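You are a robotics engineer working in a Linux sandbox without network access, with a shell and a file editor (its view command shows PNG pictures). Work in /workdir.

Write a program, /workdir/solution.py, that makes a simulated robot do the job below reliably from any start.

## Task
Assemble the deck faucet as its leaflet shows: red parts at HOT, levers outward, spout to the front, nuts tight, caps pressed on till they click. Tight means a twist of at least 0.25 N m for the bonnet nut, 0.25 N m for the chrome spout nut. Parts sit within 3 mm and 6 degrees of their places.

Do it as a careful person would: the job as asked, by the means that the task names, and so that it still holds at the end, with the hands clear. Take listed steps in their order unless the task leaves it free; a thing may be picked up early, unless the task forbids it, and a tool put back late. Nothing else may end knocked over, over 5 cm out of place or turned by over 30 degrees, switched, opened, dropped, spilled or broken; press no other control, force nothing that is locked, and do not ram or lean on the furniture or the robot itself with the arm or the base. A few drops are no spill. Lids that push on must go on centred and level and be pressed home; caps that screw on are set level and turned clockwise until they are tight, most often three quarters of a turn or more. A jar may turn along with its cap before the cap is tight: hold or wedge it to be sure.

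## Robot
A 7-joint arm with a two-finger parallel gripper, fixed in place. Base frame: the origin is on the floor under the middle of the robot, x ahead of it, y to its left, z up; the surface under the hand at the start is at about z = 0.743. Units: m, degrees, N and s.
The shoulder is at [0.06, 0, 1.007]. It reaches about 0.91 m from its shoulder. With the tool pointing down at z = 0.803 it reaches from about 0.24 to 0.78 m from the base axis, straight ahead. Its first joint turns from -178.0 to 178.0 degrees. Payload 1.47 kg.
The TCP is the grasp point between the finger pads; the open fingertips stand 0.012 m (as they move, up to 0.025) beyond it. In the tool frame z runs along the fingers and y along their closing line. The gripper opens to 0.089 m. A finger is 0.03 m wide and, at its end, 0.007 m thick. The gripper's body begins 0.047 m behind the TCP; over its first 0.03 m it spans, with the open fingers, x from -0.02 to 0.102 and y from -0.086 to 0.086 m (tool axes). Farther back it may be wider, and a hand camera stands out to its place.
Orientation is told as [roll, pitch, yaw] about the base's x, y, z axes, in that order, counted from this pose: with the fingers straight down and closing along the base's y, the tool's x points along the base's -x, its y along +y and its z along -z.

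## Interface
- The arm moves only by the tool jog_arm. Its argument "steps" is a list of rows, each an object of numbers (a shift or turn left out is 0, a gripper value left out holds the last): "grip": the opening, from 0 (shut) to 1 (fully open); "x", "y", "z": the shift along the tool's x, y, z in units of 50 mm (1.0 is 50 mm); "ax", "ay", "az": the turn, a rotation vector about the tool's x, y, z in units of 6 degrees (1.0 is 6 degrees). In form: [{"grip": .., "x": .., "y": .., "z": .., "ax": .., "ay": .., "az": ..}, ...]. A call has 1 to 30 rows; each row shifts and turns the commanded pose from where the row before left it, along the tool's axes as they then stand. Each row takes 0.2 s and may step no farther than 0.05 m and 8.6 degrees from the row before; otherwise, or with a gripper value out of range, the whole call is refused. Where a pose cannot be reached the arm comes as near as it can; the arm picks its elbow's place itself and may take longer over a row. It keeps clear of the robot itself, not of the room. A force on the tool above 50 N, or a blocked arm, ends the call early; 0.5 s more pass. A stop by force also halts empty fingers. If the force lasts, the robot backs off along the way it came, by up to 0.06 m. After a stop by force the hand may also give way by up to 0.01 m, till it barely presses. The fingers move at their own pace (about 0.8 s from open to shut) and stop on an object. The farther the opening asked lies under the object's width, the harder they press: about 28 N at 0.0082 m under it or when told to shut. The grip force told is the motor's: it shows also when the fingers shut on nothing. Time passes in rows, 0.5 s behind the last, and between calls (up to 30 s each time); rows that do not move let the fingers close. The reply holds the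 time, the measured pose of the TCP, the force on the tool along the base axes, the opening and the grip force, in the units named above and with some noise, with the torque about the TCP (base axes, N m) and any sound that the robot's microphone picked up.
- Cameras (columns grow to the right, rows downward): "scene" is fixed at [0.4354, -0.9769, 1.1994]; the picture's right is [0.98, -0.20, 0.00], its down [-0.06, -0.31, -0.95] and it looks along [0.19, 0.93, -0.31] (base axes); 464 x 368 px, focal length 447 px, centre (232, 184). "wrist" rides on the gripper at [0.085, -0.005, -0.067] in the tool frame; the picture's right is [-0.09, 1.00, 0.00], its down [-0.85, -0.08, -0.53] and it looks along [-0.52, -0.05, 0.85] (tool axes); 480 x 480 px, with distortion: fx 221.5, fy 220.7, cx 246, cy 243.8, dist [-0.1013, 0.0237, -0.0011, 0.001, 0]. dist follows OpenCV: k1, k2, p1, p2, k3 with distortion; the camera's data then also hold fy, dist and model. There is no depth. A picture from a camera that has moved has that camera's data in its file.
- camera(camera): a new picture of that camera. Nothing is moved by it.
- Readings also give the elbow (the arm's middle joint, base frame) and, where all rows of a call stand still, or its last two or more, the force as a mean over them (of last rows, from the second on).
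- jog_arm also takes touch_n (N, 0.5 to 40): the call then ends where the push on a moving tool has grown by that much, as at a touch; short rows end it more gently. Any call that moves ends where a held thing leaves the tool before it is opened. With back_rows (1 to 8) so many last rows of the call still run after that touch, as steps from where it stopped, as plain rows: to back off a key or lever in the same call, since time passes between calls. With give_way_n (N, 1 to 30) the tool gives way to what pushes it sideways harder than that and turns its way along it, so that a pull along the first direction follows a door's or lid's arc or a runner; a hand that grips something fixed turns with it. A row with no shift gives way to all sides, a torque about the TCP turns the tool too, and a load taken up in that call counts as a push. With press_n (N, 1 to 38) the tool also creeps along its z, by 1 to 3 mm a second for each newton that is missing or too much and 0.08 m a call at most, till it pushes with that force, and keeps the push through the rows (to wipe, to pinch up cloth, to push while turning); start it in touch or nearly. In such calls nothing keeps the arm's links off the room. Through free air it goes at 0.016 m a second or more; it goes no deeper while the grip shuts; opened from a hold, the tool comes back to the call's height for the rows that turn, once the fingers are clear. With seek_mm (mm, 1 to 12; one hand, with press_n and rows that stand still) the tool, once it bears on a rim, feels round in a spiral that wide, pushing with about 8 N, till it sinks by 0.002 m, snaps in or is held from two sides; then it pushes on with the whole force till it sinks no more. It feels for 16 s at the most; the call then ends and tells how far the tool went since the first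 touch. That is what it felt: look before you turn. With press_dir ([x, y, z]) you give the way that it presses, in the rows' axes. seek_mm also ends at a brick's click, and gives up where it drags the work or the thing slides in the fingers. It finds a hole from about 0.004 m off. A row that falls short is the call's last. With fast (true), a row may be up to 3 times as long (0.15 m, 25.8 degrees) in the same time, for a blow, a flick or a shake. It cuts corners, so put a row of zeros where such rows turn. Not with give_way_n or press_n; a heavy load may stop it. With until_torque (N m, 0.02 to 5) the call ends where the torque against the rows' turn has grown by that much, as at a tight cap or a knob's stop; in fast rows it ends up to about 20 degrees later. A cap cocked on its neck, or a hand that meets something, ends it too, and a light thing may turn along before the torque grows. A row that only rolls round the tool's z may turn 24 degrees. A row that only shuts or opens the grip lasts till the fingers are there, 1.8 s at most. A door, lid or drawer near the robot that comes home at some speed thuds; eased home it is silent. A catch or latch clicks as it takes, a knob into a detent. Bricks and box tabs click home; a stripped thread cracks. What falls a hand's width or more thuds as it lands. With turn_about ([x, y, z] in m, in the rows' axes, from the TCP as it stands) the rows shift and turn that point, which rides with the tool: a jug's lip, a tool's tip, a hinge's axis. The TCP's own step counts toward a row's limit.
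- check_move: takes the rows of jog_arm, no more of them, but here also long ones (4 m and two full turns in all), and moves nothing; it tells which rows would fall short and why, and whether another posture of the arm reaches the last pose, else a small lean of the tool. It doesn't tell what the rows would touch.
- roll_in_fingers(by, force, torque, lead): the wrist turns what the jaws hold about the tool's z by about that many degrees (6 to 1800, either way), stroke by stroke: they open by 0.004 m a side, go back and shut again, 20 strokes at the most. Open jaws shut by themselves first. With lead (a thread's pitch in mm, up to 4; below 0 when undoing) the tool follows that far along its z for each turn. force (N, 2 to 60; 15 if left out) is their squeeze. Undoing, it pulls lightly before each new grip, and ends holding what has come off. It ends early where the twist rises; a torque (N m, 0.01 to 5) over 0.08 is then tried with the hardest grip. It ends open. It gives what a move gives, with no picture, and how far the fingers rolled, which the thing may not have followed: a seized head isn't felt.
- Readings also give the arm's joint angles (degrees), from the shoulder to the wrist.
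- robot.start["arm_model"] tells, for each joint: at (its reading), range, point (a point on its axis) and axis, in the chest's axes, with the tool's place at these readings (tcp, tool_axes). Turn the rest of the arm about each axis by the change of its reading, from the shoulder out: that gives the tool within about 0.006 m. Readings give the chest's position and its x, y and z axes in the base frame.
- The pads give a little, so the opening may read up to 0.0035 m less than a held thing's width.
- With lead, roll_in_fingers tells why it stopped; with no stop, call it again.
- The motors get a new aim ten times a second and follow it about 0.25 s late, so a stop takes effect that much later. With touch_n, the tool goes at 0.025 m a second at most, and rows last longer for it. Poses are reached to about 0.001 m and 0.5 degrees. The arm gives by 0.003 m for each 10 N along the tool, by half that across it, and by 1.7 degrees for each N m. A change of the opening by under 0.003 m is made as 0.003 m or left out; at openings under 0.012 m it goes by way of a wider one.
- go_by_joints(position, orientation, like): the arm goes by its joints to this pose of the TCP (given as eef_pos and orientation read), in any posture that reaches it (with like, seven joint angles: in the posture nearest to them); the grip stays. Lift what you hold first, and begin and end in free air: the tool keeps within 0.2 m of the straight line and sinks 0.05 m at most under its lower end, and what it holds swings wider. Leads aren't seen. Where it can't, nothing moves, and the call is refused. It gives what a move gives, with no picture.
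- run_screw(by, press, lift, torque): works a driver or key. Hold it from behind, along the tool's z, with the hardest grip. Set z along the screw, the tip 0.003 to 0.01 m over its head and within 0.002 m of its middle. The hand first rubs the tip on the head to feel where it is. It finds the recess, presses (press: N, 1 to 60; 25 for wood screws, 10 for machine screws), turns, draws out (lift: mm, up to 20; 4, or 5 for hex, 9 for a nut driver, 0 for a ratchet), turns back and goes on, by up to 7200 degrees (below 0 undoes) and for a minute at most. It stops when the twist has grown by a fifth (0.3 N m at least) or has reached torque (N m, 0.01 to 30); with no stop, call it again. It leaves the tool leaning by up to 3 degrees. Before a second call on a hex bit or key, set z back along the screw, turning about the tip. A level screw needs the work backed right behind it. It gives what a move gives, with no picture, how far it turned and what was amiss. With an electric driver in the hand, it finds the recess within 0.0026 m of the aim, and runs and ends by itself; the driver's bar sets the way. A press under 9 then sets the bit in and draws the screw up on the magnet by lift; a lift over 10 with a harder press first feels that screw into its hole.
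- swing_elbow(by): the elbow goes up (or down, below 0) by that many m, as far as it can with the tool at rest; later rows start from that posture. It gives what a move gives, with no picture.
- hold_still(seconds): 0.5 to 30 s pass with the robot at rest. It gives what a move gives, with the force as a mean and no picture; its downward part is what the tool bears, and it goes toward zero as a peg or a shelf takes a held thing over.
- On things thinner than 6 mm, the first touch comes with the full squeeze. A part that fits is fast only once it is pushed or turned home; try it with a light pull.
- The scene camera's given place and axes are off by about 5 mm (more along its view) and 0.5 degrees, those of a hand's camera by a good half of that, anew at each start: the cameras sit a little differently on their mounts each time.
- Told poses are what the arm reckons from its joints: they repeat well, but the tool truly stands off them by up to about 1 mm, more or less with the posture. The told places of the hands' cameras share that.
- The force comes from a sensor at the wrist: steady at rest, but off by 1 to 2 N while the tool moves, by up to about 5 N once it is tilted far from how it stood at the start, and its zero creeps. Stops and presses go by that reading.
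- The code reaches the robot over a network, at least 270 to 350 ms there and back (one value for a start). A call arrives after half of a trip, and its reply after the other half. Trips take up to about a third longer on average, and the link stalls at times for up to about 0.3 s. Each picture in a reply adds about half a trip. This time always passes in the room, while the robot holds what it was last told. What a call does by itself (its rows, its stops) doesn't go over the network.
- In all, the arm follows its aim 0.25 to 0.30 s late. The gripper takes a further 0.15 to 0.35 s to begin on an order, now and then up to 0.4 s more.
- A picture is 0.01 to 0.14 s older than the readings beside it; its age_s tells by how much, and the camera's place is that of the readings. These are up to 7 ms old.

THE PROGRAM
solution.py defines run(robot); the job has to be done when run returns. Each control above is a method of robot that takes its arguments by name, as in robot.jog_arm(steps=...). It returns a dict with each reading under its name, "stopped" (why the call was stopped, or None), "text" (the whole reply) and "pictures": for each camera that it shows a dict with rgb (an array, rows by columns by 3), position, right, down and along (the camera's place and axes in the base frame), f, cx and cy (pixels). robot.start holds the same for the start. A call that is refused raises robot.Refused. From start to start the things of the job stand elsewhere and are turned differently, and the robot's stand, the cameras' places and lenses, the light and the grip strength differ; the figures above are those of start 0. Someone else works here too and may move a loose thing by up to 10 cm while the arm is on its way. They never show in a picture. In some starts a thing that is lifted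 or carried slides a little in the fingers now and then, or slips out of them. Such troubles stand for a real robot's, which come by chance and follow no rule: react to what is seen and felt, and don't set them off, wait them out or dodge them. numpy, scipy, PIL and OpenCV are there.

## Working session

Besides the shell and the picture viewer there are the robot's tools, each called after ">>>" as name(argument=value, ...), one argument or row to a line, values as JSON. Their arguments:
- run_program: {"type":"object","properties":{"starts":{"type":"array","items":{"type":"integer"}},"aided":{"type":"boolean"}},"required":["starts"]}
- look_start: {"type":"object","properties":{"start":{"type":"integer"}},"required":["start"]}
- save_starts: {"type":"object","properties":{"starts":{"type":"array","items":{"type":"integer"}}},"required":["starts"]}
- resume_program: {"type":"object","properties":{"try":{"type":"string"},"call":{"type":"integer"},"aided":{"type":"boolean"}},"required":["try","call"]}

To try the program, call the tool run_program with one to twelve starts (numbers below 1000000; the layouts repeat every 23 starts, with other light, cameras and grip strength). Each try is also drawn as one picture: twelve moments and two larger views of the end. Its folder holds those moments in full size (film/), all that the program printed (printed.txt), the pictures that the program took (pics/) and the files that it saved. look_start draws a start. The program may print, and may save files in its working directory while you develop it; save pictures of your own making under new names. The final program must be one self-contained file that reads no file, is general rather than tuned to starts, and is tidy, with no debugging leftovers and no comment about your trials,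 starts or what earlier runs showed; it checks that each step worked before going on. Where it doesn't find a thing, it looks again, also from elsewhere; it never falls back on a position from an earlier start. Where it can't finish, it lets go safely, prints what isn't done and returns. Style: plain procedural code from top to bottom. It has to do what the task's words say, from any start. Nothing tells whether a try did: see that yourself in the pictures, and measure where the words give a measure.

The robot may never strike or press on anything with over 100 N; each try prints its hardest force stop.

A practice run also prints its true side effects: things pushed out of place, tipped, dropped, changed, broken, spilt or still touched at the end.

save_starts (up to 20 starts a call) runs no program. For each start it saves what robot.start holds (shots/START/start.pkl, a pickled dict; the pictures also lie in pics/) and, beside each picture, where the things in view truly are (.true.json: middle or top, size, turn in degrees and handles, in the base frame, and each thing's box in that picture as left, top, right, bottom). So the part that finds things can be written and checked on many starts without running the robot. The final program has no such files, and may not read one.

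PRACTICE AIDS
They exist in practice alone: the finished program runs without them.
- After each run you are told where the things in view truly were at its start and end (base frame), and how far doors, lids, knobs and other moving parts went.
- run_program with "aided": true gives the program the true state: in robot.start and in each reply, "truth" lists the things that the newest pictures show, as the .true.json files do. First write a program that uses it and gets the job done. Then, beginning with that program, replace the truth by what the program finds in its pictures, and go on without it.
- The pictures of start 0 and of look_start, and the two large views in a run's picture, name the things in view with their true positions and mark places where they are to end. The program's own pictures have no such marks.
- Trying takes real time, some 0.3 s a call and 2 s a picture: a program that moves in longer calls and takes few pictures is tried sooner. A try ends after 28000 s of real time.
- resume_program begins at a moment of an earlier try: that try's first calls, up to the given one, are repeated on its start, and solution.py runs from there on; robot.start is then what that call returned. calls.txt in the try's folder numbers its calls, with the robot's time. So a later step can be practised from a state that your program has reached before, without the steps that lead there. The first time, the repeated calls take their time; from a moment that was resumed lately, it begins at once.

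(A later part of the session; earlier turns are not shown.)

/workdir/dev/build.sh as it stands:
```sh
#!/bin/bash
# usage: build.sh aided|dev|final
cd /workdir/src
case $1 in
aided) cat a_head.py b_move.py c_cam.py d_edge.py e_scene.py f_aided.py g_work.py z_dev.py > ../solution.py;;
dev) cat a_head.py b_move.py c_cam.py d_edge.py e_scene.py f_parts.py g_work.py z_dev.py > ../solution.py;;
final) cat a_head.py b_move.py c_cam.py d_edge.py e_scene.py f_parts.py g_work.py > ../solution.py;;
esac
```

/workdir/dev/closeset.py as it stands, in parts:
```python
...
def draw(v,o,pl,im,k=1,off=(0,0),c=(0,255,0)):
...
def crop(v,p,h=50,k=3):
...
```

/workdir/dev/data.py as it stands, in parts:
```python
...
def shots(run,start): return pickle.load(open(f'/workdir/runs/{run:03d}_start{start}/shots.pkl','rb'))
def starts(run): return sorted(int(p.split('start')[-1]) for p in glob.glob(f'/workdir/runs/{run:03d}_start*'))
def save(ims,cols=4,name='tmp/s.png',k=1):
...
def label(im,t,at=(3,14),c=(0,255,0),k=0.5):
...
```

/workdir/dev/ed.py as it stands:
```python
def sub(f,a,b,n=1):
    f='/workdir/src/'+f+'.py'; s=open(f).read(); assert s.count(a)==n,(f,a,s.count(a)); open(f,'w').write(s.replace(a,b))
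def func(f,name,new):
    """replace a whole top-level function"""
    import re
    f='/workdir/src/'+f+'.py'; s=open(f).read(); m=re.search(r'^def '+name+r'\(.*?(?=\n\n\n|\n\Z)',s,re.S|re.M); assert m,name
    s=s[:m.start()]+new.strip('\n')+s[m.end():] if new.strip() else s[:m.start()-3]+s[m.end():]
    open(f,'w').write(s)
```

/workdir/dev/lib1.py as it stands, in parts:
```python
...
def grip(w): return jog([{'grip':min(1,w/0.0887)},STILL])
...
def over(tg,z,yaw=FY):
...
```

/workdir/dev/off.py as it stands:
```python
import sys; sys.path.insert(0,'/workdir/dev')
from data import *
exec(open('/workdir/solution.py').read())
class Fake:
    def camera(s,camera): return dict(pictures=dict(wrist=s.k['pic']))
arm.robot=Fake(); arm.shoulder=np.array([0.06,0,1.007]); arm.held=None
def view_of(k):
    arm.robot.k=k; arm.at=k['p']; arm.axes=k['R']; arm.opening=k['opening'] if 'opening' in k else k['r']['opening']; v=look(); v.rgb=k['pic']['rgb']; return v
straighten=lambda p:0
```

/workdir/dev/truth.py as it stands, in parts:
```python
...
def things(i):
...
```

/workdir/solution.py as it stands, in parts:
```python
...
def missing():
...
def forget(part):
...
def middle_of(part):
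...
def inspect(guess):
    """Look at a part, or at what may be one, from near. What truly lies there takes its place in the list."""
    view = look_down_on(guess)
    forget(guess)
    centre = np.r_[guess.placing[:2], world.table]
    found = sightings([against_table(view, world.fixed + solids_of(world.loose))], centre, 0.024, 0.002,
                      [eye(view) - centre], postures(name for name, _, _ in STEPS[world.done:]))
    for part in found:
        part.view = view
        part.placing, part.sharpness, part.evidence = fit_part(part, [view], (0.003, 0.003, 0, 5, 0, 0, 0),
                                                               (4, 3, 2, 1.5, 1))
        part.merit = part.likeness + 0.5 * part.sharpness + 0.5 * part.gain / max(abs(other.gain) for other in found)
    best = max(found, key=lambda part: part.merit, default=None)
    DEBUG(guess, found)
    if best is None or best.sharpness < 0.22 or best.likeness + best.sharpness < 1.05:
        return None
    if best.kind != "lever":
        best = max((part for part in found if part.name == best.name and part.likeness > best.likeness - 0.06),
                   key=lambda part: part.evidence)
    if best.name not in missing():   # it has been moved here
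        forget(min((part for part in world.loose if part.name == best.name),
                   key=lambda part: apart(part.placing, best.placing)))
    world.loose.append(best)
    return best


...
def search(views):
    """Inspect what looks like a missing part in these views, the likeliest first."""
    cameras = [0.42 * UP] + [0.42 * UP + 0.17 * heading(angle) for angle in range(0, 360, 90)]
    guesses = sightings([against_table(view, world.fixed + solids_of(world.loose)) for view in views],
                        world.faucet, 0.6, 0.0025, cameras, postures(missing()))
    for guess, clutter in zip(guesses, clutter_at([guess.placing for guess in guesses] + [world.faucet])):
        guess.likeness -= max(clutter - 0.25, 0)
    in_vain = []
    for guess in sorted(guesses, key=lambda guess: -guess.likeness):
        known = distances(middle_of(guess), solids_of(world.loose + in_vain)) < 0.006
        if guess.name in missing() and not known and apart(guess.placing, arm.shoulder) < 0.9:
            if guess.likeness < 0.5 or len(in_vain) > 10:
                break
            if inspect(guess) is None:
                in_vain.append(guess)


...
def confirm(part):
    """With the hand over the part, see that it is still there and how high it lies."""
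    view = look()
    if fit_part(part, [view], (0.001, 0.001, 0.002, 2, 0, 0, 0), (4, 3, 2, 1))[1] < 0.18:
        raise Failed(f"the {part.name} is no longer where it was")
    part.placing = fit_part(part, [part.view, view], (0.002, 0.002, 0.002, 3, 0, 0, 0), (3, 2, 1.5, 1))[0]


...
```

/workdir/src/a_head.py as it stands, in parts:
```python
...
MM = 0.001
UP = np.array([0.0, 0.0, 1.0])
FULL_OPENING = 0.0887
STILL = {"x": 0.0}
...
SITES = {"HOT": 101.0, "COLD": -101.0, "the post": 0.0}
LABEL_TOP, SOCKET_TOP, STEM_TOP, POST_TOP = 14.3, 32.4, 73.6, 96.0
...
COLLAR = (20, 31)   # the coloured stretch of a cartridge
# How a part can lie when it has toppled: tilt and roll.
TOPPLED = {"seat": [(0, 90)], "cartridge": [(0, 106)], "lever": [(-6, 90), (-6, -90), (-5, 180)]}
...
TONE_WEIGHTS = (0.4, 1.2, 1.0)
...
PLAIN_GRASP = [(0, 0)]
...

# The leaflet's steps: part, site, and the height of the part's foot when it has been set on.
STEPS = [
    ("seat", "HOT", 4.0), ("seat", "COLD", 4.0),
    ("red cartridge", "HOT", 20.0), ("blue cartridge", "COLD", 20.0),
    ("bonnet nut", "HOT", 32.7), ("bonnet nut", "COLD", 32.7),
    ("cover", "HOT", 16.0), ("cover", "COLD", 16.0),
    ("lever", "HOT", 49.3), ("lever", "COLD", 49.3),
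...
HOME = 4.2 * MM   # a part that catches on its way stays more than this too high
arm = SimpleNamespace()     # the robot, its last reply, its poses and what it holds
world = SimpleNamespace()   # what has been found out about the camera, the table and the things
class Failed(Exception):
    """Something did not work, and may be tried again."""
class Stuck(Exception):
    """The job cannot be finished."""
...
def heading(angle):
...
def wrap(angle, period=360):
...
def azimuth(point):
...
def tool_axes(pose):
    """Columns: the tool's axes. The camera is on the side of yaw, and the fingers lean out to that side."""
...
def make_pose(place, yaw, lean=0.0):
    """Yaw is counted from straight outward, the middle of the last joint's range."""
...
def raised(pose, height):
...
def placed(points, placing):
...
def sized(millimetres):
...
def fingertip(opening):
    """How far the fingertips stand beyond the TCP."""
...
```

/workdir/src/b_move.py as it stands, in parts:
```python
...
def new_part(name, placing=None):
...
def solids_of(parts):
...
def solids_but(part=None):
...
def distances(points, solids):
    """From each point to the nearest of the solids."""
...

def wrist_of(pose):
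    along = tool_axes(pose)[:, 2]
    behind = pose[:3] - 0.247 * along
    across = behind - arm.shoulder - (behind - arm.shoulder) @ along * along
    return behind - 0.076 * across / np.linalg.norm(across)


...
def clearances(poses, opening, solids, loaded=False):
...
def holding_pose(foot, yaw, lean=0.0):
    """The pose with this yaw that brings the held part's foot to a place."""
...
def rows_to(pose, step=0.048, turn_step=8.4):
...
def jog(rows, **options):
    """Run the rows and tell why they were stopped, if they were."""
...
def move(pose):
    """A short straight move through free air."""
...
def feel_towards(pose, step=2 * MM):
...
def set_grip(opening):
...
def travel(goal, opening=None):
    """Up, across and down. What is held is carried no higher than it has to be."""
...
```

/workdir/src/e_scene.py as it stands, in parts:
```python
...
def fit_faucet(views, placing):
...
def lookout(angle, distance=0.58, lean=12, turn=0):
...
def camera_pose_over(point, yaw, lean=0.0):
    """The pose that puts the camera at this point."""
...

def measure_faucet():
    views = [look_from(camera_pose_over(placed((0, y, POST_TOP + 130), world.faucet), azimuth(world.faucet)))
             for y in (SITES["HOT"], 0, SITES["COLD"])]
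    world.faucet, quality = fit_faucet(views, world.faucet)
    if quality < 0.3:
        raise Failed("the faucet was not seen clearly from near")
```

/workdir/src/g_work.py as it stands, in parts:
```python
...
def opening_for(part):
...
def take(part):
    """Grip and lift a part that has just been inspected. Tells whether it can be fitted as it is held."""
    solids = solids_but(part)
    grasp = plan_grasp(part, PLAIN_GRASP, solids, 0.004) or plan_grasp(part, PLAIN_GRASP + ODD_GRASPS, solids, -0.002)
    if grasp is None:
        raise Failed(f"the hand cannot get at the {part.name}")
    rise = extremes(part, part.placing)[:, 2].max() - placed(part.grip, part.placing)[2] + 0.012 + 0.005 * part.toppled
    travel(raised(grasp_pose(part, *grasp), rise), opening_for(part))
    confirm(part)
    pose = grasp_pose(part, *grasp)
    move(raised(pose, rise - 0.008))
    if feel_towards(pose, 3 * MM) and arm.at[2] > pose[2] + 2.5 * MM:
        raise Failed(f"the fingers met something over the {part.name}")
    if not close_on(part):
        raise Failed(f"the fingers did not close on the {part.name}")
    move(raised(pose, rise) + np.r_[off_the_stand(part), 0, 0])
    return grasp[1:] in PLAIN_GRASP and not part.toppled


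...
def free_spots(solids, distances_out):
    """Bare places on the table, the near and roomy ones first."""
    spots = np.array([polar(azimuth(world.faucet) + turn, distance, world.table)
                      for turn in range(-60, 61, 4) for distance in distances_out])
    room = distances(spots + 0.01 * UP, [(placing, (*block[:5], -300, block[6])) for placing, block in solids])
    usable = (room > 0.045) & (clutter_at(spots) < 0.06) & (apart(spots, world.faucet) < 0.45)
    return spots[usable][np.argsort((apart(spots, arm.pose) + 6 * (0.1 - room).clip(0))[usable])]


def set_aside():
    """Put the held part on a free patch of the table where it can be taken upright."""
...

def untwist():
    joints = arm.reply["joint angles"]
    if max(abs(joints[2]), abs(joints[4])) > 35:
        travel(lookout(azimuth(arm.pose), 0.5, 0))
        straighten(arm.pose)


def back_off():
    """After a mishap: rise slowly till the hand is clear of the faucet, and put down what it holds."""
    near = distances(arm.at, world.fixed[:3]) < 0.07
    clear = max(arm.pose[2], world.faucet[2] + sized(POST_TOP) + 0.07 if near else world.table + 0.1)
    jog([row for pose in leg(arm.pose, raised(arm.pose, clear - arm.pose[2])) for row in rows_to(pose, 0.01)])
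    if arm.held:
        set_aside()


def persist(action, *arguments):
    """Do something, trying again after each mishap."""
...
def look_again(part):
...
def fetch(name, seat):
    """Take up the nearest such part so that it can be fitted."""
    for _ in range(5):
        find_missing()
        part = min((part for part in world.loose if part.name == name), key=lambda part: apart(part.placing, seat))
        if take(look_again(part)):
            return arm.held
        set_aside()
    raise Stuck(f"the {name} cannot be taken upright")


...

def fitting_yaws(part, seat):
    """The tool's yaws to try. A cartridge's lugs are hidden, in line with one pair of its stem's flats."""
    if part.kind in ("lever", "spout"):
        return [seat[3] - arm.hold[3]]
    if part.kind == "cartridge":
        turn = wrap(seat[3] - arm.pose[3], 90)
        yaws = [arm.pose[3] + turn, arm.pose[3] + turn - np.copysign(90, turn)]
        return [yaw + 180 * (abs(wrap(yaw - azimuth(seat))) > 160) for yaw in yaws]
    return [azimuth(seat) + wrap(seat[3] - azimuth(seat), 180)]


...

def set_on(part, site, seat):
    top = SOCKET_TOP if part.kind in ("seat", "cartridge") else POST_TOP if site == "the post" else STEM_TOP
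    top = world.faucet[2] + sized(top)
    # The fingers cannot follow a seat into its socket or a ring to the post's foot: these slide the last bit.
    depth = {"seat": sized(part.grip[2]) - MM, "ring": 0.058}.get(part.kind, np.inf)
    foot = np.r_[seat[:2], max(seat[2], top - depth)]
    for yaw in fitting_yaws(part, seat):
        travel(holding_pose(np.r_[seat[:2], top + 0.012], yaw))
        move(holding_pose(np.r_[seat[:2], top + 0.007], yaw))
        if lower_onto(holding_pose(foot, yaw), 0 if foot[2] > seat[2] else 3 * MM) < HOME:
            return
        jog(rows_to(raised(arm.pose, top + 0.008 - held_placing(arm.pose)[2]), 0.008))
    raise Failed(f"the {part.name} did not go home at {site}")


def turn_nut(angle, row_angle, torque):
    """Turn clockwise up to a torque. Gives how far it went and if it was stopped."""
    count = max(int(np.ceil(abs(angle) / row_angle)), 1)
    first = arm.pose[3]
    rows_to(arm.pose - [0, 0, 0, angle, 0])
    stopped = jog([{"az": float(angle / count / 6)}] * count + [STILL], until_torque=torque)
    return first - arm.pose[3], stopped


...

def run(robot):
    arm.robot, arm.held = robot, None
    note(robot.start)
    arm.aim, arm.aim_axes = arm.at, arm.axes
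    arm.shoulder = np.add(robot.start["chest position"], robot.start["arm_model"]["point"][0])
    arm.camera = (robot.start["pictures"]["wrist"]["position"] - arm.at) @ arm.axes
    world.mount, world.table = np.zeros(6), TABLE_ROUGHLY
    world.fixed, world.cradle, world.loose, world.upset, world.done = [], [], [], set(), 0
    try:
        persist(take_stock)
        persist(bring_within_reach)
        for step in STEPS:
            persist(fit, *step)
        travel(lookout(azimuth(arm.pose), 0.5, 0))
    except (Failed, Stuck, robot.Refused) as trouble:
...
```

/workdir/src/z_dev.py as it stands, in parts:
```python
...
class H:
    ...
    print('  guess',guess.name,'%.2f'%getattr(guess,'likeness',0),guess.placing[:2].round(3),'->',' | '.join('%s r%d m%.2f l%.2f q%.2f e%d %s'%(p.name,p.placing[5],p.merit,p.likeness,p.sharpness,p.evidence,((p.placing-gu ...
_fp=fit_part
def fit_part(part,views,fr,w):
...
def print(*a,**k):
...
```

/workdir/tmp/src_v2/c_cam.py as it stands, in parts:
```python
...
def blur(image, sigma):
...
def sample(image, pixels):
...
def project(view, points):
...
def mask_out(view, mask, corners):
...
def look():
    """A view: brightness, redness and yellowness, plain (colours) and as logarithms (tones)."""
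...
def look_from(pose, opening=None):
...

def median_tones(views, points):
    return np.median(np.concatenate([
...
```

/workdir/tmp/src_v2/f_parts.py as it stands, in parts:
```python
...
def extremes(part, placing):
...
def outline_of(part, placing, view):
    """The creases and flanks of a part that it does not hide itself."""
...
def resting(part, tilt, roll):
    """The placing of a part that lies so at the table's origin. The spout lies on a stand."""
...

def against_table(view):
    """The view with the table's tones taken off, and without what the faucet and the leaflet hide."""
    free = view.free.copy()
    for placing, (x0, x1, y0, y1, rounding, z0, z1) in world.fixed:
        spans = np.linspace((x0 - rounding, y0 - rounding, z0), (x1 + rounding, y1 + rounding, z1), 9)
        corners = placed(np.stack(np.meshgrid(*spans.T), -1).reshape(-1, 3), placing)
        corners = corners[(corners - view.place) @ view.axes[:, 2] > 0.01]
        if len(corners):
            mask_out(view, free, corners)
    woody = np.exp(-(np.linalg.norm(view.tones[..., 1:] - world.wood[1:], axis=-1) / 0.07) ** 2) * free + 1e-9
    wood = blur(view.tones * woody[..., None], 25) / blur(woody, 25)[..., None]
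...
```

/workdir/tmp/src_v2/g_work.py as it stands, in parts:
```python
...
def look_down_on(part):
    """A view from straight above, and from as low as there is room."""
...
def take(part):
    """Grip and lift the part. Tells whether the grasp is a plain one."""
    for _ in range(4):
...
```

```bash
cd /workdir && grep -h "guess" runs/021_start22/log.txt | head -24 | cut -c1-150; grep -h "confirm " runs/021_start22/log.txt | grep -v picture| head -8; for s in 0 1 3; do grep -c "search/inspect.*picture" runs/021_start$s/log.txt; done; python3 dev/lg.py 21 0 193 215 | cut -c1-150
```

```text
  guess red button 0.94 [ 0.552 -0.44 ] -> red button r0 m1.85 l0.98 q0.73 e17 [-0. -3.] | red cartridge r0 m1.24 l0.84 q0.16 e-9 [-0. -2.]
  guess cap 0.93 [ 0.772 -0.37 ] -> cap r0 m1.64 l0.95 q0.69 e15 [ 4. -2.] | seat r0 m1.08 l0.72 q0.32 e2 [5. 1.]
  guess blue button 0.92 [0.672 0.145] -> blue button r0 m1.81 l0.98 q0.65 e13 [ 0. -1.] | cap r0 m1.02 l0.62 q0.26 e0 [ 1. -5.]
  guess seat 0.91 [0.612 0.098] -> seat r0 m1.57 l0.92 q0.75 e27 [-2.  1.] | cap r0 m1.09 l0.80 q0.23 e0 [-3. -2.]
  guess seat 0.89 [ 0.442 -0.292] -> seat r0 m1.64 l0.89 q0.74 e26 [-0. -0.] | cap r0 m1.15 l0.78 q0.19 e-2 [2. 1.]
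  guess ring 0.87 [ 0.447 -0.2  ] -> ring r0 m1.81 l0.91 q0.80 e50 [-2. -0.] | spout nut r0 m1.34 l0.77 q0.52 e23 [-2. -0.]
  guess spout nut 0.87 [0.754 0.135] -> spout nut r0 m1.68 l0.93 q0.57 e27 [ 1. -1.] | ring r0 m1.10 l0.67 q0.34 e8 [ 2. -2.]
  guess ring 0.86 [ 0.599 -0.005] -> ring r0 m1.78 l0.90 q0.77 e47 [ 1. -0.] | spout nut r0 m1.27 l0.74 q0.48 e19 [ 1. -0.]
  guess bonnet nut 0.85 [ 0.589 -0.497] -> bonnet nut r0 m1.75 l0.93 q0.64 e28 [-0. -4.]
  guess spout 0.85 [ 0.539 -0.067] -> spout r0 m1.55 l0.80 q0.49 e56 [-2. -2.] | lever r0 m1.11 l0.71 q0.24 e-1 [ -4. -12.]
  guess lever 0.85 [0.574 0.25 ] -> lever r0 m1.46 l0.90 q0.47 e28 [-2. -1.] | cap r0 m1.17 l0.80 q0.49 e10 [-1. -1.]
  guess cover 0.83 [ 0.709 -0.44 ] -> cover r0 m1.67 l0.87 q0.60 e30 [-1.  0.] | cap r0 m1.18 l0.68 q0.32 e2 [ 1. -3.]
  guess bonnet nut 0.83 [ 0.737 -0.007] -> bonnet nut r0 m1.66 l0.92 q0.46 e17 [-0.  0.] | bonnet nut r0 m0.48 l0.47 q0.19 e-4 [-26. -10.]
  guess lever 0.83 [ 0.709 -0.55 ] -> lever r0 m1.59 l0.84 q0.50 e26 [-2. -1.] | cap r0 m1.41 l0.82 q0.63 e14 [-2. -2.]
  guess red cartridge 0.82 [ 0.632 -0.31 ] -> red cartridge r0 m1.60 l0.89 q0.43 e13 [2. 1.] | red button r0 m1.03 l0.72 q0.43 e4 [ 3. -0.]
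  guess cover 0.78 [0.727 0.068] -> cover r0 m1.64 l0.81 q0.66 e42 [-1. -2.] | cap r0 m1.18 l0.66 q0.35 e4 [ 2. -2.]
  guess blue cartridge 0.67 [0.669 0.143] -> 
  guess blue cartridge 0.67 [0.669 0.085] -> blue cartridge r0 m1.62 l0.81 q0.62 e37 [2. 0.] | seat r0 m1.02 l0.50 q0.58 e17 [2. 0.]
  guess ring 0.90 [ 0.6   -0.005] -> ring r0 m1.79 l0.91 q0.76 e44 [0. 0.] | spout nut r0 m1.27 l0.75 q0.49 e20 [0. 0.]
  guess ring 0.91 [ 0.6   -0.005] -> ring r0 m1.80 l0.91 q0.77 e47 [-0. -0.] | spout nut r0 m1.27 l0.74 q0.49 e21 [-0.  0.]
  guess ring 0.91 [ 0.6   -0.005] -> ring r0 m1.80 l0.91 q0.77 e45 [0. 0.] | spout nut r0 m1.28 l0.75 q0.51 e20 [0. 0.]
  guess ring 0.91 [ 0.6   -0.005] -> ring r0 m1.79 l0.91 q0.76 e46 [-0.  0.] | spout nut r0 m1.29 l0.75 q0.52 e23 [-1.  0.]
  guess ring 0.91 [ 0.6   -0.005] -> ring r0 m1.79 l0.91 q0.75 e44 [-0. -0.] | spout nut r0 m1.29 l0.75 q0.52 e23 [-0. -0.]
  guess ring 0.91 [ 0.6   -0.005] -> ring r0 m1.79 l0.91 q0.75 e44 [-0. -0.] | spout nut r0 m1.29 l0.74 q0.54 e25 [-0. -0.]
  confirm ring 1 q0.10 [0.  0.7 1.3]
  confirm ring 1 q0.08 [-0.2  0.7  1.2]
  confirm ring 1 q0.12 [-0.2  1.7  1. ]
  confirm ring 1 q0.11 [-0.3  0.5  0.5]
  confirm ring 1 q0.13 [-0.2  1.   1.3]
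  confirm ring 1 q0.11 [-0.1  1.5  0.7]
  confirm ring 1 q0.10 [-0.1  1.   1.2]
17
18
17
faucet [ 0.6697 -0.0396  0.8041  4.7172  0.      0.      0.9978]
193 lower_onto/feel_towards 0.3,100.9,86.7 y90 F 0,0,0 Tz-0.01 o9.1 stopped in row 8: touch T 0.6,100.9,56.9 y-91 t1
194 set_on/lower_onto 0.6,101.3,75.7 y90 F 0,1,1 Tz0.00 o9.1 the tool went since the first touch: [0.0001, 0.0, -0.0097] | stopped  T 0.6,100.9,45.9 y
195 lower_onto/feel_towards 0.7,101.3,75.7 y90 F -1,1,3 Tz0.01 o9.1  T 0.6,100.9,45.9 y-91 t1
196 let_go/set_grip 0.6,101.3,74.6 y90 F 0,0,0 Tz0.00 o29.3  T 0.6,100.9,45.9 y-91 t1
197 let_go/move 0.9,100.9,110.4 y90 F -0,1,0 Tz0.00 o29.3  T 0.6,100.9,45.9 y-91 t1
198 look_from/travel -132.6,279.3,59.1 y-11 F 0,0,0 Tz0.01 o29.3  T -47.0,266.3,-35.1 y-107 t0
199 look_down_on/look_from picture 48
200 take/travel -48.0,266.4,28.7 y-13 F 0,0,0 Tz0.00 o29.3  T -47.0,266.3,-35.1 y-107 t0
201 take/confirm picture 49
202 take/move -47.2,266.6,20.0 y-13 F -0,0,0 Tz0.00 o29.3  T -47.0,266.3,-35.1 y-107 t0
203 take/feel_towards -47.9,266.3,-4.3 y-12 F -0,0,0 Tz0.00 o29.3  T -47.0,266.3,-35.1 y-107 t0
204 close_on/set_grip -47.8,266.3,-4.0 y-12 F -0,0,0 Tz0.01 o9.1  T -47.0,266.3,-34.1 y-101 t0
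205 take/move -47.6,266.3,28.5 y-13 F -0,1,-0 Tz0.00 o9.1  T -47.0,266.3,-2.1 y-102 t0
206 set_on/travel 0.1,-101.0,102.4 y-0 F -0,0,-0 Tz0.00 o9.1  T -0.0,-100.8,71.9 y-89 t1
207 set_on/move 0.3,-100.9,96.7 y0 F -0,0,-0 Tz0.00 o9.1  T 1.0,-100.8,65.9 y-89 t1
208 lower_onto/feel_towards 0.3,-100.9,85.3 y0 F 1,0,-1 Tz0.00 o9.1 stopped in row 9: touch T 1.0,-100.8,54.9 y-89 t1
209 fit/set_on -0.0,-100.5,99.1 y0 F -0,1,-0 Tz0.00 o9.1  T -0.0,-100.8,68.9 y-89 t1
210 set_on/travel -0.2,-100.6,102.9 y-90 F 0,0,0 Tz0.00 o9.1  T -0.0,-100.8,72.9 y-179 t0
211 set_on/move 0.5,-100.8,98.1 y-90 F -0,1,-0 Tz0.00 o9.1  T 1.0,-100.8,67.9 y-179 t0
212 lower_onto/feel_towards 0.4,-100.6,85.0 y-90 F 0,0,-2 Tz0.01 o9.1 stopped in row 9: touch T 1.0,-100.8,54.9 y-179 t0
213 fit/set_on 0.6,-100.9,100.4 y-90 F -0,1,-0 Tz-0.01 o9.1  T 1.0,-100.8,69.9 y-180 t0
214 back_off 0.7,-100.8,100.0 y-90 F -0,1,-0 Tz-0.01 o9.1 
215 set_aside/travel -42.9,-214.3,13.1 y-101 F -0,0,-0 Tz0.00 o9.1  T -42.5,-214.7,-17.1 y169 t0
```

```bash
cd /workdir && python3 dev/lg.py 21 3 186 195 | cut -c1-150;  python3 dev/lg.py 21 1 192 224 | cut -c1-150; rm -f tmp/s.png; cat > dev/pics.py <<'E'
"""pics.py run:start:call ... : the pictures at these calls, with the part's outline"""
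exec(open('dev/off.py').read()); exec(open('dev/closeset.py').read())
ims=[]; K=float(sys.argv[1])
for a in sys.argv[2:]:
    run,s,n=map(int,a.split(':')); D=shots(run,s); vars(world).update(D['world']); k=[k for k in D['shots'] if k['n']<=n][-1]; v=view_of(k)
    if K<=1 or not k['part']: ims.append(label(cv2.resize(v.rgb,(390,390)),a)); continue
    p=new_part(*k['part']); im,off=crop(v,middle_of(p),int(195/K),K); ims.append(label(draw(v,outline_of(p,p.placing,v),p.placing,im,K,off),a))
save(ims,min(4,len(ims)))
E
python3 dev/pics.py 4 21:22:66 21:22:68 21:3:188 21:3:190 21:0:196 21:0:199 21:1:218 21:1:220
```

```text
faucet [ 0.6318 -0.1685  0.7994 -8.5073  0.      0.      1.0694]
186 let_go/move -1.1,106.9,116.1 y-90 F -0,-0,-0 Tz0.01 o29.6  T 0.1,108.7,49.6 y-90 t1
187 look_from/travel -102.1,224.3,61.6 y7 F -0,0,-0 Tz0.01 o29.6  T -13.4,239.2,-32.4 y-130 t0
188 look_down_on/look_from picture 49
189 take/travel -12.2,238.8,32.5 y14 F -0,-0,-0 Tz0.00 o29.6  T -13.4,239.2,-32.4 y-130 t0
190 take/confirm picture 50
191 take/move -12.2,238.7,23.4 y15 F -0,0,0 Tz0.00 o29.6  T -13.4,239.2,-32.4 y-130 t0
192 take/feel_towards -12.4,238.6,-2.9 y15 F 0,-0,0 Tz0.00 o29.6  T -13.4,239.2,-32.4 y-130 t0
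193 close_on/set_grip -12.4,238.6,-2.7 y15 F -0,-0,0 Tz0.01 o13.2  T -12.4,239.3,-32.4 y-130 t1
194 close_on/set_grip -12.4,238.6,-2.8 y15 F -0,-0,0 Tz0.01 o29.2  T -13.4,239.2,-32.4 y-130 t0
195 back_off -12.5,238.9,39.0 y15 F -0,-0,-0 Tz0.00 o29.2 
faucet [  0.6279  -0.232    0.8    -14.9424   0.       0.       0.9642]
192 set_on/move -0.4,-97.5,71.2 y0 F -0,1,-0 Tz0.01 o18.5  T 0.2,-97.2,47.0 y-92 t1
193 lower_onto/feel_towards -0.6,-97.3,57.3 y0 F 0,0,0 Tz0.01 o18.5  T 0.2,-97.2,33.0 y-92 t1
194 let_go/set_grip -0.8,-97.3,57.0 y0 F -0,0,-0 Tz0.01 o31.4  T -0.1,-96.2,11.0 y-72 t0
195 let_go/move -0.8,-97.1,79.1 y0 F -0,0,-0 Tz0.01 o31.4  T -0.1,-96.2,11.0 y-72 t0
196 look_from/travel -61.6,262.8,59.1 y20 F -0,0,-0 Tz0.01 o28.1  T 24.4,289.1,-35.0 y-56 t0
197 look_down_on/look_from picture 52
198 take/travel 23.7,288.1,26.3 y19 F -0,0,-1 Tz0.01 o28.1  T 24.4,289.1,-35.0 y-56 t0
199 take/confirm picture 53
200 take/move 24.0,288.3,20.3 y19 F -0,0,-0 Tz0.00 o28.1  T 24.4,289.1,-35.0 y-56 t0
201 take/feel_towards 24.2,288.9,-4.1 y19 F -0,0,-0 Tz0.01 o28.1  T 24.4,289.1,-35.0 y-56 t0
202 close_on/set_grip 24.3,288.9,-4.1 y19 F -0,0,0 Tz0.00 o8.9  T 24.4,289.1,-34.0 y-72 t1
203 take/move 24.6,288.2,26.9 y19 F -0,-0,-1 Tz0.01 o8.9  T 23.4,288.8,-3.0 y-72 t1
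204 set_on/travel 0.2,97.3,100.5 y-0 F -0,0,-1 Tz0.00 o8.9  T 0.0,97.3,70.0 y-91 t1
205 set_on/move 0.5,97.4,96.4 y-0 F -0,0,-1 Tz0.00 o8.9  T 0.0,97.3,66.0 y-91 t1
206 lower_onto/feel_towards 0.5,98.0,84.0 y-0 F 1,1,-3 Tz0.01 o8.9 stopped in row 9: touch T -0.2,98.3,54.0 y-91 t0
207 fit/set_on 0.3,97.4,98.6 y-0 F -0,0,-1 Tz0.00 o8.9  T 0.0,97.3,68.0 y-91 t0
208 set_on/travel -0.1,96.9,99.8 y90 F -0,0,-1 Tz0.00 o8.9  T 0.0,97.3,70.0 y-1 t0
209 set_on/move 0.1,97.3,95.4 y90 F -0,0,-1 Tz0.00 o8.9  T 0.0,97.3,65.0 y-0 t0
210 lower_onto/feel_towards 0.3,98.3,82.8 y90 F 1,0,-4 Tz0.01 o8.9 stopped in row 9: touch T -0.2,98.3,52.0 y-0 t0
211 fit/set_on -0.1,97.4,98.6 y90 F -0,0,-1 Tz0.00 o8.9  T 0.0,97.3,68.0 y-0 t0
212 back_off -0.3,97.5,98.3 y90 F -0,0,-1 Tz0.00 o8.9 
213 set_aside/travel -241.3,-79.6,12.0 y65 F -1,0,-1 Tz0.01 o8.9  T -241.4,-79.9,-18.0 y-25 t0
214 set_aside/feel_towards -241.1,-79.4,-4.0 y65 F -0,-0,-0 Tz0.00 o8.9 stopped in row 13: touch T -241.4,-79.9,-35.0 y-25 t0
215 let_go/set_grip -241.1,-79.4,-4.0 y65 F -0,-0,-0 Tz0.00 o28.7  T -241.4,-79.9,-35.0 y-25 t0
216 let_go/move -241.5,-79.4,30.7 y65 F -0,-0,-1 Tz0.00 o28.7  T -241.4,-79.9,-35.0 y-25 t0
217 look_from/travel -319.2,-37.1,58.5 y-25 F -0,-0,-0 Tz0.00 o28.7  T -241.4,-79.9,-35.0 y-25 t0
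218 look_down_on/look_from picture 54
219 take/travel -242.0,-80.7,27.6 y12 F -0,-0,-1 Tz0.00 o28.7  T -241.4,-79.9,-35.0 y-25 t0
220 take/confirm picture 55
221 take/move -241.9,-80.7,17.8 y12 F -0,-0,-0 Tz0.00 o28.7  T -241.4,-79.9,-35.0 y-25 t0
222 take/feel_towards -242.1,-80.4,-5.0 y12 F -0,-0,-0 Tz0.00 o28.7  T -241.4,-79.9,-35.0 y-25 t0
223 close_on/set_grip -242.3,-80.3,-5.0 y12 F -0,0,-0 Tz0.00 o11.9  T -241.4,-79.9,-34.0 y-25 t1
224 close_on/set_grip -242.3,-80.3,-5.1 y12 F -0,0,-1 Tz0.00 o28.7  T -241.4,-79.9,-35.0 y-25 t0
```

View /workdir/tmp/s.png

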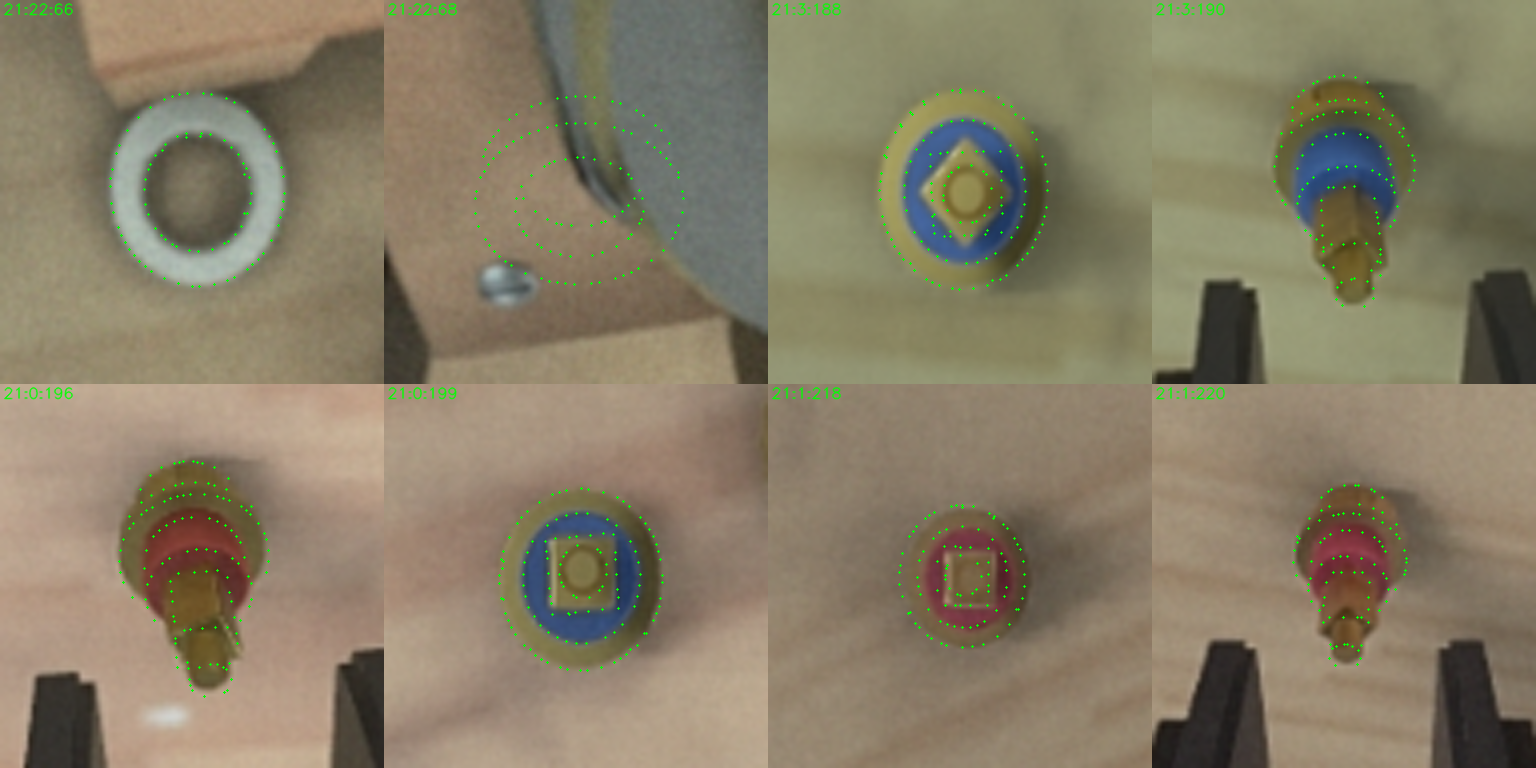

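```bash
cd /workdir && python3 - <<'E'
exec(open('dev/ed.py').read())
sub('b_move','''def wrist_of(pose):''','''def room_over(points, solids):
    """From the upright through each point of the table to the nearest of the solids."""
    heights = world.table + np.array([5, 25, 60, 100, 140]) * MM
    return distances(points[..., None, :3] * [1, 1, 0] + heights[:, None] * UP, solids).min(-1)


def wrist_of(pose):''')
sub('c_cam','''def median_tones(''','''def without(view, solids):
    """The view without what the solids hide."""
    free = view.free.copy()
    for placing, (x0, x1, y0, y1, rounding, z0, z1) in solids:
        spans = np.linspace((x0, y0, z0), (x1, y1, z1), 3 if rounding else 12)
        corners = np.stack(np.meshgrid(*spans.T), -1).reshape(-1, 1, 3) + rounding * heading(np.arange(0, 360, 30.0))
        corners = placed(corners.reshape(-1, 3), placing)
        corners = corners[(corners - view.place) @ view.axes[:, 2] > 0.01]
        if len(corners):
            mask_out(view, free, corners)
    return SimpleNamespace(**{**vars(view), "free": free})


def median_tones(''')
func('f_parts','against_table','''
def against_table(view):
    """The view with the table's tones taken off, and without the known things."""
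    view = without(view, world.fixed + solids_of(world.loose))
    tones = view.tones - world.wood
    woody = np.exp(-(np.linalg.norm(tones[..., 1:], axis=-1) / 0.07) ** 2) * view.free
    tones = tones - blur(tones * woody[..., None], 25) / (blur(woody, 25)[..., None] + 0.003)
    view.tones = np.float32(np.dstack([tones * TONE_WEIGHTS, view.free]))
    return view
''')
sub('f_parts','against_table(view, world.fixed + solids_of(world.loose))','against_table(view)',3)
sub('f_parts','''    view = look_down_on(guess)
    forget(guess)
''','''    view = without(look_down_on(guess), world.fixed)
    forget(guess)
''')
sub('f_parts','''    if best.name not in missing():''','''    if best.kind == "cartridge" and not best.toppled:   # find how its square stem is turned
        best.placing = max((fit_part(new_part(best.name, best.placing + [0, 0, 0, turn, 0, 0, 0]), [view],
                                     (0.001, 0.001, 0, 10, 0, 0, 0), (2, 1.5, 1, 1)) for turn in range(0, 90, 15)),
                           key=lambda result: result[1])[0]
    if best.name not in missing():''')
sub('f_parts','known = distances(middle_of(guess)','known = room_over(middle_of(guess)')
sub('f_parts','''    view = look()
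    if fit_part''','''    view = without(look(), world.fixed)
    if sample(view.free, project(view, extremes(part, part.placing))).mean() < 0.4:
        return
    if fit_part''')
func('e_scene','measure_faucet','''
def measure_faucet():
    """Look from near with the hand turned both ways: what is left of the camera's error then shows twice over."""
    middle = azimuth(world.faucet)
    left, right = ([look_from(camera_pose_over(placed((0, y * side, POST_TOP + 130), world.faucet), middle + 90 * side))
                    for y in (SITES["HOT"], 0, SITES["COLD"])] for side in (1, -1))
    for _ in range(2):
        error = (fit_faucet(left, world.faucet)[0] - fit_faucet(right, world.faucet)[0])[:3] * [0.5, 0.5, 0]
        DEBUG2(error)
        world.mount[:3] -= error @ left[0].axes
        world.faucet, sharpness = fit_faucet(left + right, world.faucet)
    if sharpness < 0.3:
        raise Failed("the faucet was not seen clearly from near")
''')
sub('z_dev','_fp=fit_part','''def DEBUG2(*a): print('  dbg',*a,file=H.log,flush=True)
_fp=fit_part''')
sub('g_work','''    room = distances(spots + 0.01 * UP, [(placing, (*block[:5], -300, block[6])) for placing, block in solids])
''','''    room = room_over(spots, solids)
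''')
sub('g_work','''Tells whether it can be fitted as it is held."""''','''Tells whether the grasp is a plain one."""''')
sub('g_work',''' in PLAIN_GRASP and not part.toppled''',''' in PLAIN_GRASP''')
sub('g_work','''        if take(look_again(part)):
            return arm.held
        set_aside()
''','''        if not take(look_again(part)):
            set_aside()
        elif arm.held.toppled:
            stand_up()
        else:
            return arm.held
''')
sub('g_work','''def untwist():''','''def swing_pose(part, middle, lean):
    """A pose in which the pads reach just past the middle of a part, and their lower corners clear the table."""
    c, s, _ = heading(abs(lean) + 1e-3)
    from_corner = np.clip((middle[2] - world.table - 0.002 - 0.004 * c) / s, 0.002, 0.015)
    on_pad = [np.sign(lean) * (from_corner - 0.015), 0, fingertip(sized(part.width)) - 0.004]
    return make_pose(middle - tool_axes([0, 0, 0, azimuth(middle), lean]) @ on_pad, azimuth(middle), lean)


def stand_up():
    """Lay the toppled part in a roomy place and tip it upright, by a quarter turn with each swing of the hand."""
    part, solids = arm.held, solids_but()
    grip_height = lambda roll: placed(part.grip, resting(part, 0, roll))[2]
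    roll = part.placing[5]
    for spot in free_spots(solids, (0.42, 0.45, 0.48)):
        middle = np.r_[spot[:2], grip_height(roll)]
        poses = [raised(swing_pose(part, middle, lean), z) for lean in np.linspace(*SWING, 8) for z in (0, 0.04)]
        if clearances(poses, opening_for(part), solids).min() > 0.008:
            break
    else:
        raise Stuck(f"there is no room to stand the {part.name} up")
    either_way = roll == 180 or part.kind == "seat"
    first, last = SWING if either_way or roll * arm.hold[3] < 0 else SWING[::-1]
    swings = round(abs(roll) / 90)
    last = np.clip(last, first - abs(roll) / swings, first + abs(roll) / swings)
    travel(raised(swing_pose(part, middle, 0), 0.015))
    for swing in range(swings + 1):
        feel_towards(raised(arm.pose, -0.06), 1.5 * MM)
        arm.held = None
        move(raised(arm.pose, MM))
        set_grip(sized(part.width) + 0.005)
        if swing < swings:
            middle[2] = grip_height(roll / (swing + 1))
            jog([row for lean in np.linspace(arm.pose[4], first, 16) for row in rows_to(swing_pose(part, middle, lean))])
            set_grip(0)
            on_pad = (middle - arm.at) @ arm.axes
            jog([row for lean in np.linspace(first, last, 18) for row in rows_to(make_pose(
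                middle + 0.025 * UP - tool_axes([0, 0, 0, azimuth(middle), lean]) @ on_pad, azimuth(middle), lean), 0.012)])
    set_grip(opening_for(part) + 0.01)
    move(raised(arm.pose, 0.06))
    world.loose.append(new_part(part.name, np.r_[middle[:2], world.table, world.faucet[3:]]))
    untwist()


def untwist():''')
sub('a_head','''
# The leaflet's steps''','''SWING = (58, -37)   # the leans between which the hand can swing close over the table

# The leaflet's steps''')
func('g_work','lower_onto','''
def sink(z):
    """Go down towards a height for as long as the held part slides on."""
    before = np.inf
    while arm.at[2] < before - MM:
        before = arm.at[2]
        if not feel_towards(raised(arm.pose, z - arm.pose[2])):
            break


def lower_onto(z, beyond, seeks):
    """Lower the hand to a height, feeling round where the held part catches. Tells whether it got there."""
    sink(z - beyond)
    for _ in range(seeks):
        if arm.at[2] > z + HOME:
            jog([STILL] * 3, press_n=7, seek_mm=3)
            sink(z - beyond)
    return arm.at[2] < z + HOME
''')
func('g_work','set_on','''
def set_on(part, site, seat):
    top = SOCKET_TOP if part.kind in ("seat", "cartridge") else POST_TOP if site == "the post" else STEM_TOP
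    top = world.faucet[2] + sized(top)
    # The fingers cannot follow a seat into its socket or a ring to the post's foot: these slide the last bit.
    depth = {"seat": sized(part.grip[2]) - MM, "ring": 0.058}.get(part.kind, np.inf)
    z, beyond = max(seat[2], top - depth) - arm.hold[2], 3 * MM * (seat[2] > top - depth)
    yaw, *other_yaws = fitting_yaws(part, seat)
    travel(holding_pose(np.r_[seat[:2], top + 0.012], yaw))
    move(holding_pose(np.r_[seat[:2], top + 0.007], yaw))
    if other_yaws and lower_onto(z + sized(LUGS), sized(LUGS) + beyond, 2):
        for yaw in other_yaws:
            if lower_onto(z, beyond, 0):
                break
            move(raised(arm.pose, 1.5 * MM))
            turn_hand(arm.pose[3] - yaw, 15, 0.3)
    if not lower_onto(z, beyond, 2):
        raise Failed(f"the {part.name} did not go home at {site}")
''')
sub('g_work','turn_nut(','turn_hand(',4)
func('g_work','fitting_yaws','''
def fitting_yaws(part, seat):
    """The tool's yaws to try. A cartridge's lugs are hidden, in line with one pair of its stem's flats."""
    if part.kind in ("lever", "spout"):
        return [seat[3] - arm.hold[3]]
    square = azimuth(seat) + wrap(seat[3] - azimuth(seat), 180)
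    if part.kind == "cartridge":
        return [square + turn for turn in (0, 90, 94, 86, 4, -4, 0)]
    return [square]
''')
sub('a_head','''# How a part can lie''','''LUGS = 6.0   # how far a cartridge stays out while its lugs miss their slots
# How a part can lie''')
sub('g_work','''        travel(lookout(azimuth(arm.pose), 0.5, 0))
    except (Failed, Stuck, robot.Refused) as trouble:
        print(f"Stopped: {trouble}. Not done:", ", ".join(f"{name} at {site}" for name, site, _ in STEPS[world.done:]))
''','''    except (Stuck, robot.Refused) as trouble:
        print(f"Stopped: {trouble}. Not done:", ", ".join(f"{name} at {site}" for name, site, _ in STEPS[world.done:]))
    try:
        persist(withdraw)
    except (Stuck, robot.Refused) as trouble:
        print(f"The hand could not be withdrawn: {trouble}.")
''')
sub('g_work','''def run(robot):''','''def withdraw():
    back_off()
    travel(lookout(azimuth(arm.pose), 0.5, 0), FULL_OPENING)


def run(robot):''')
sub('g_work','''    clear = max(arm.pose[2], world.faucet[2] + sized(POST_TOP) + 0.07 if near else world.table + 0.1)
''','''    clear = max(arm.pose[2], world.table + (0.23 if near else 0.1))
''')
E
dev/build.sh dev; python3 -c "import solution"
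cat > dev/res.py <<'E'
"""res.py run...: what the runs printed, and the end state in the faucet's frame"""
import sys,re; sys.path.insert(0,'/workdir/dev')
from data import *
for run in map(int,sys.argv[1:]):
  for s in starts(run):
    D=shots(run,s); W=D['world']; L=open(f'/workdir/runs/{run:03d}_start{s}/log.txt').read()
    print(run,s,'done',W['done'],'size %.2f'%W['faucet'][6],'seeks',L.count('went since'),'mount',' '.join(re.findall(r'dbg (\[.*)',L)[:2]))
E
```

```text
(no output)
```

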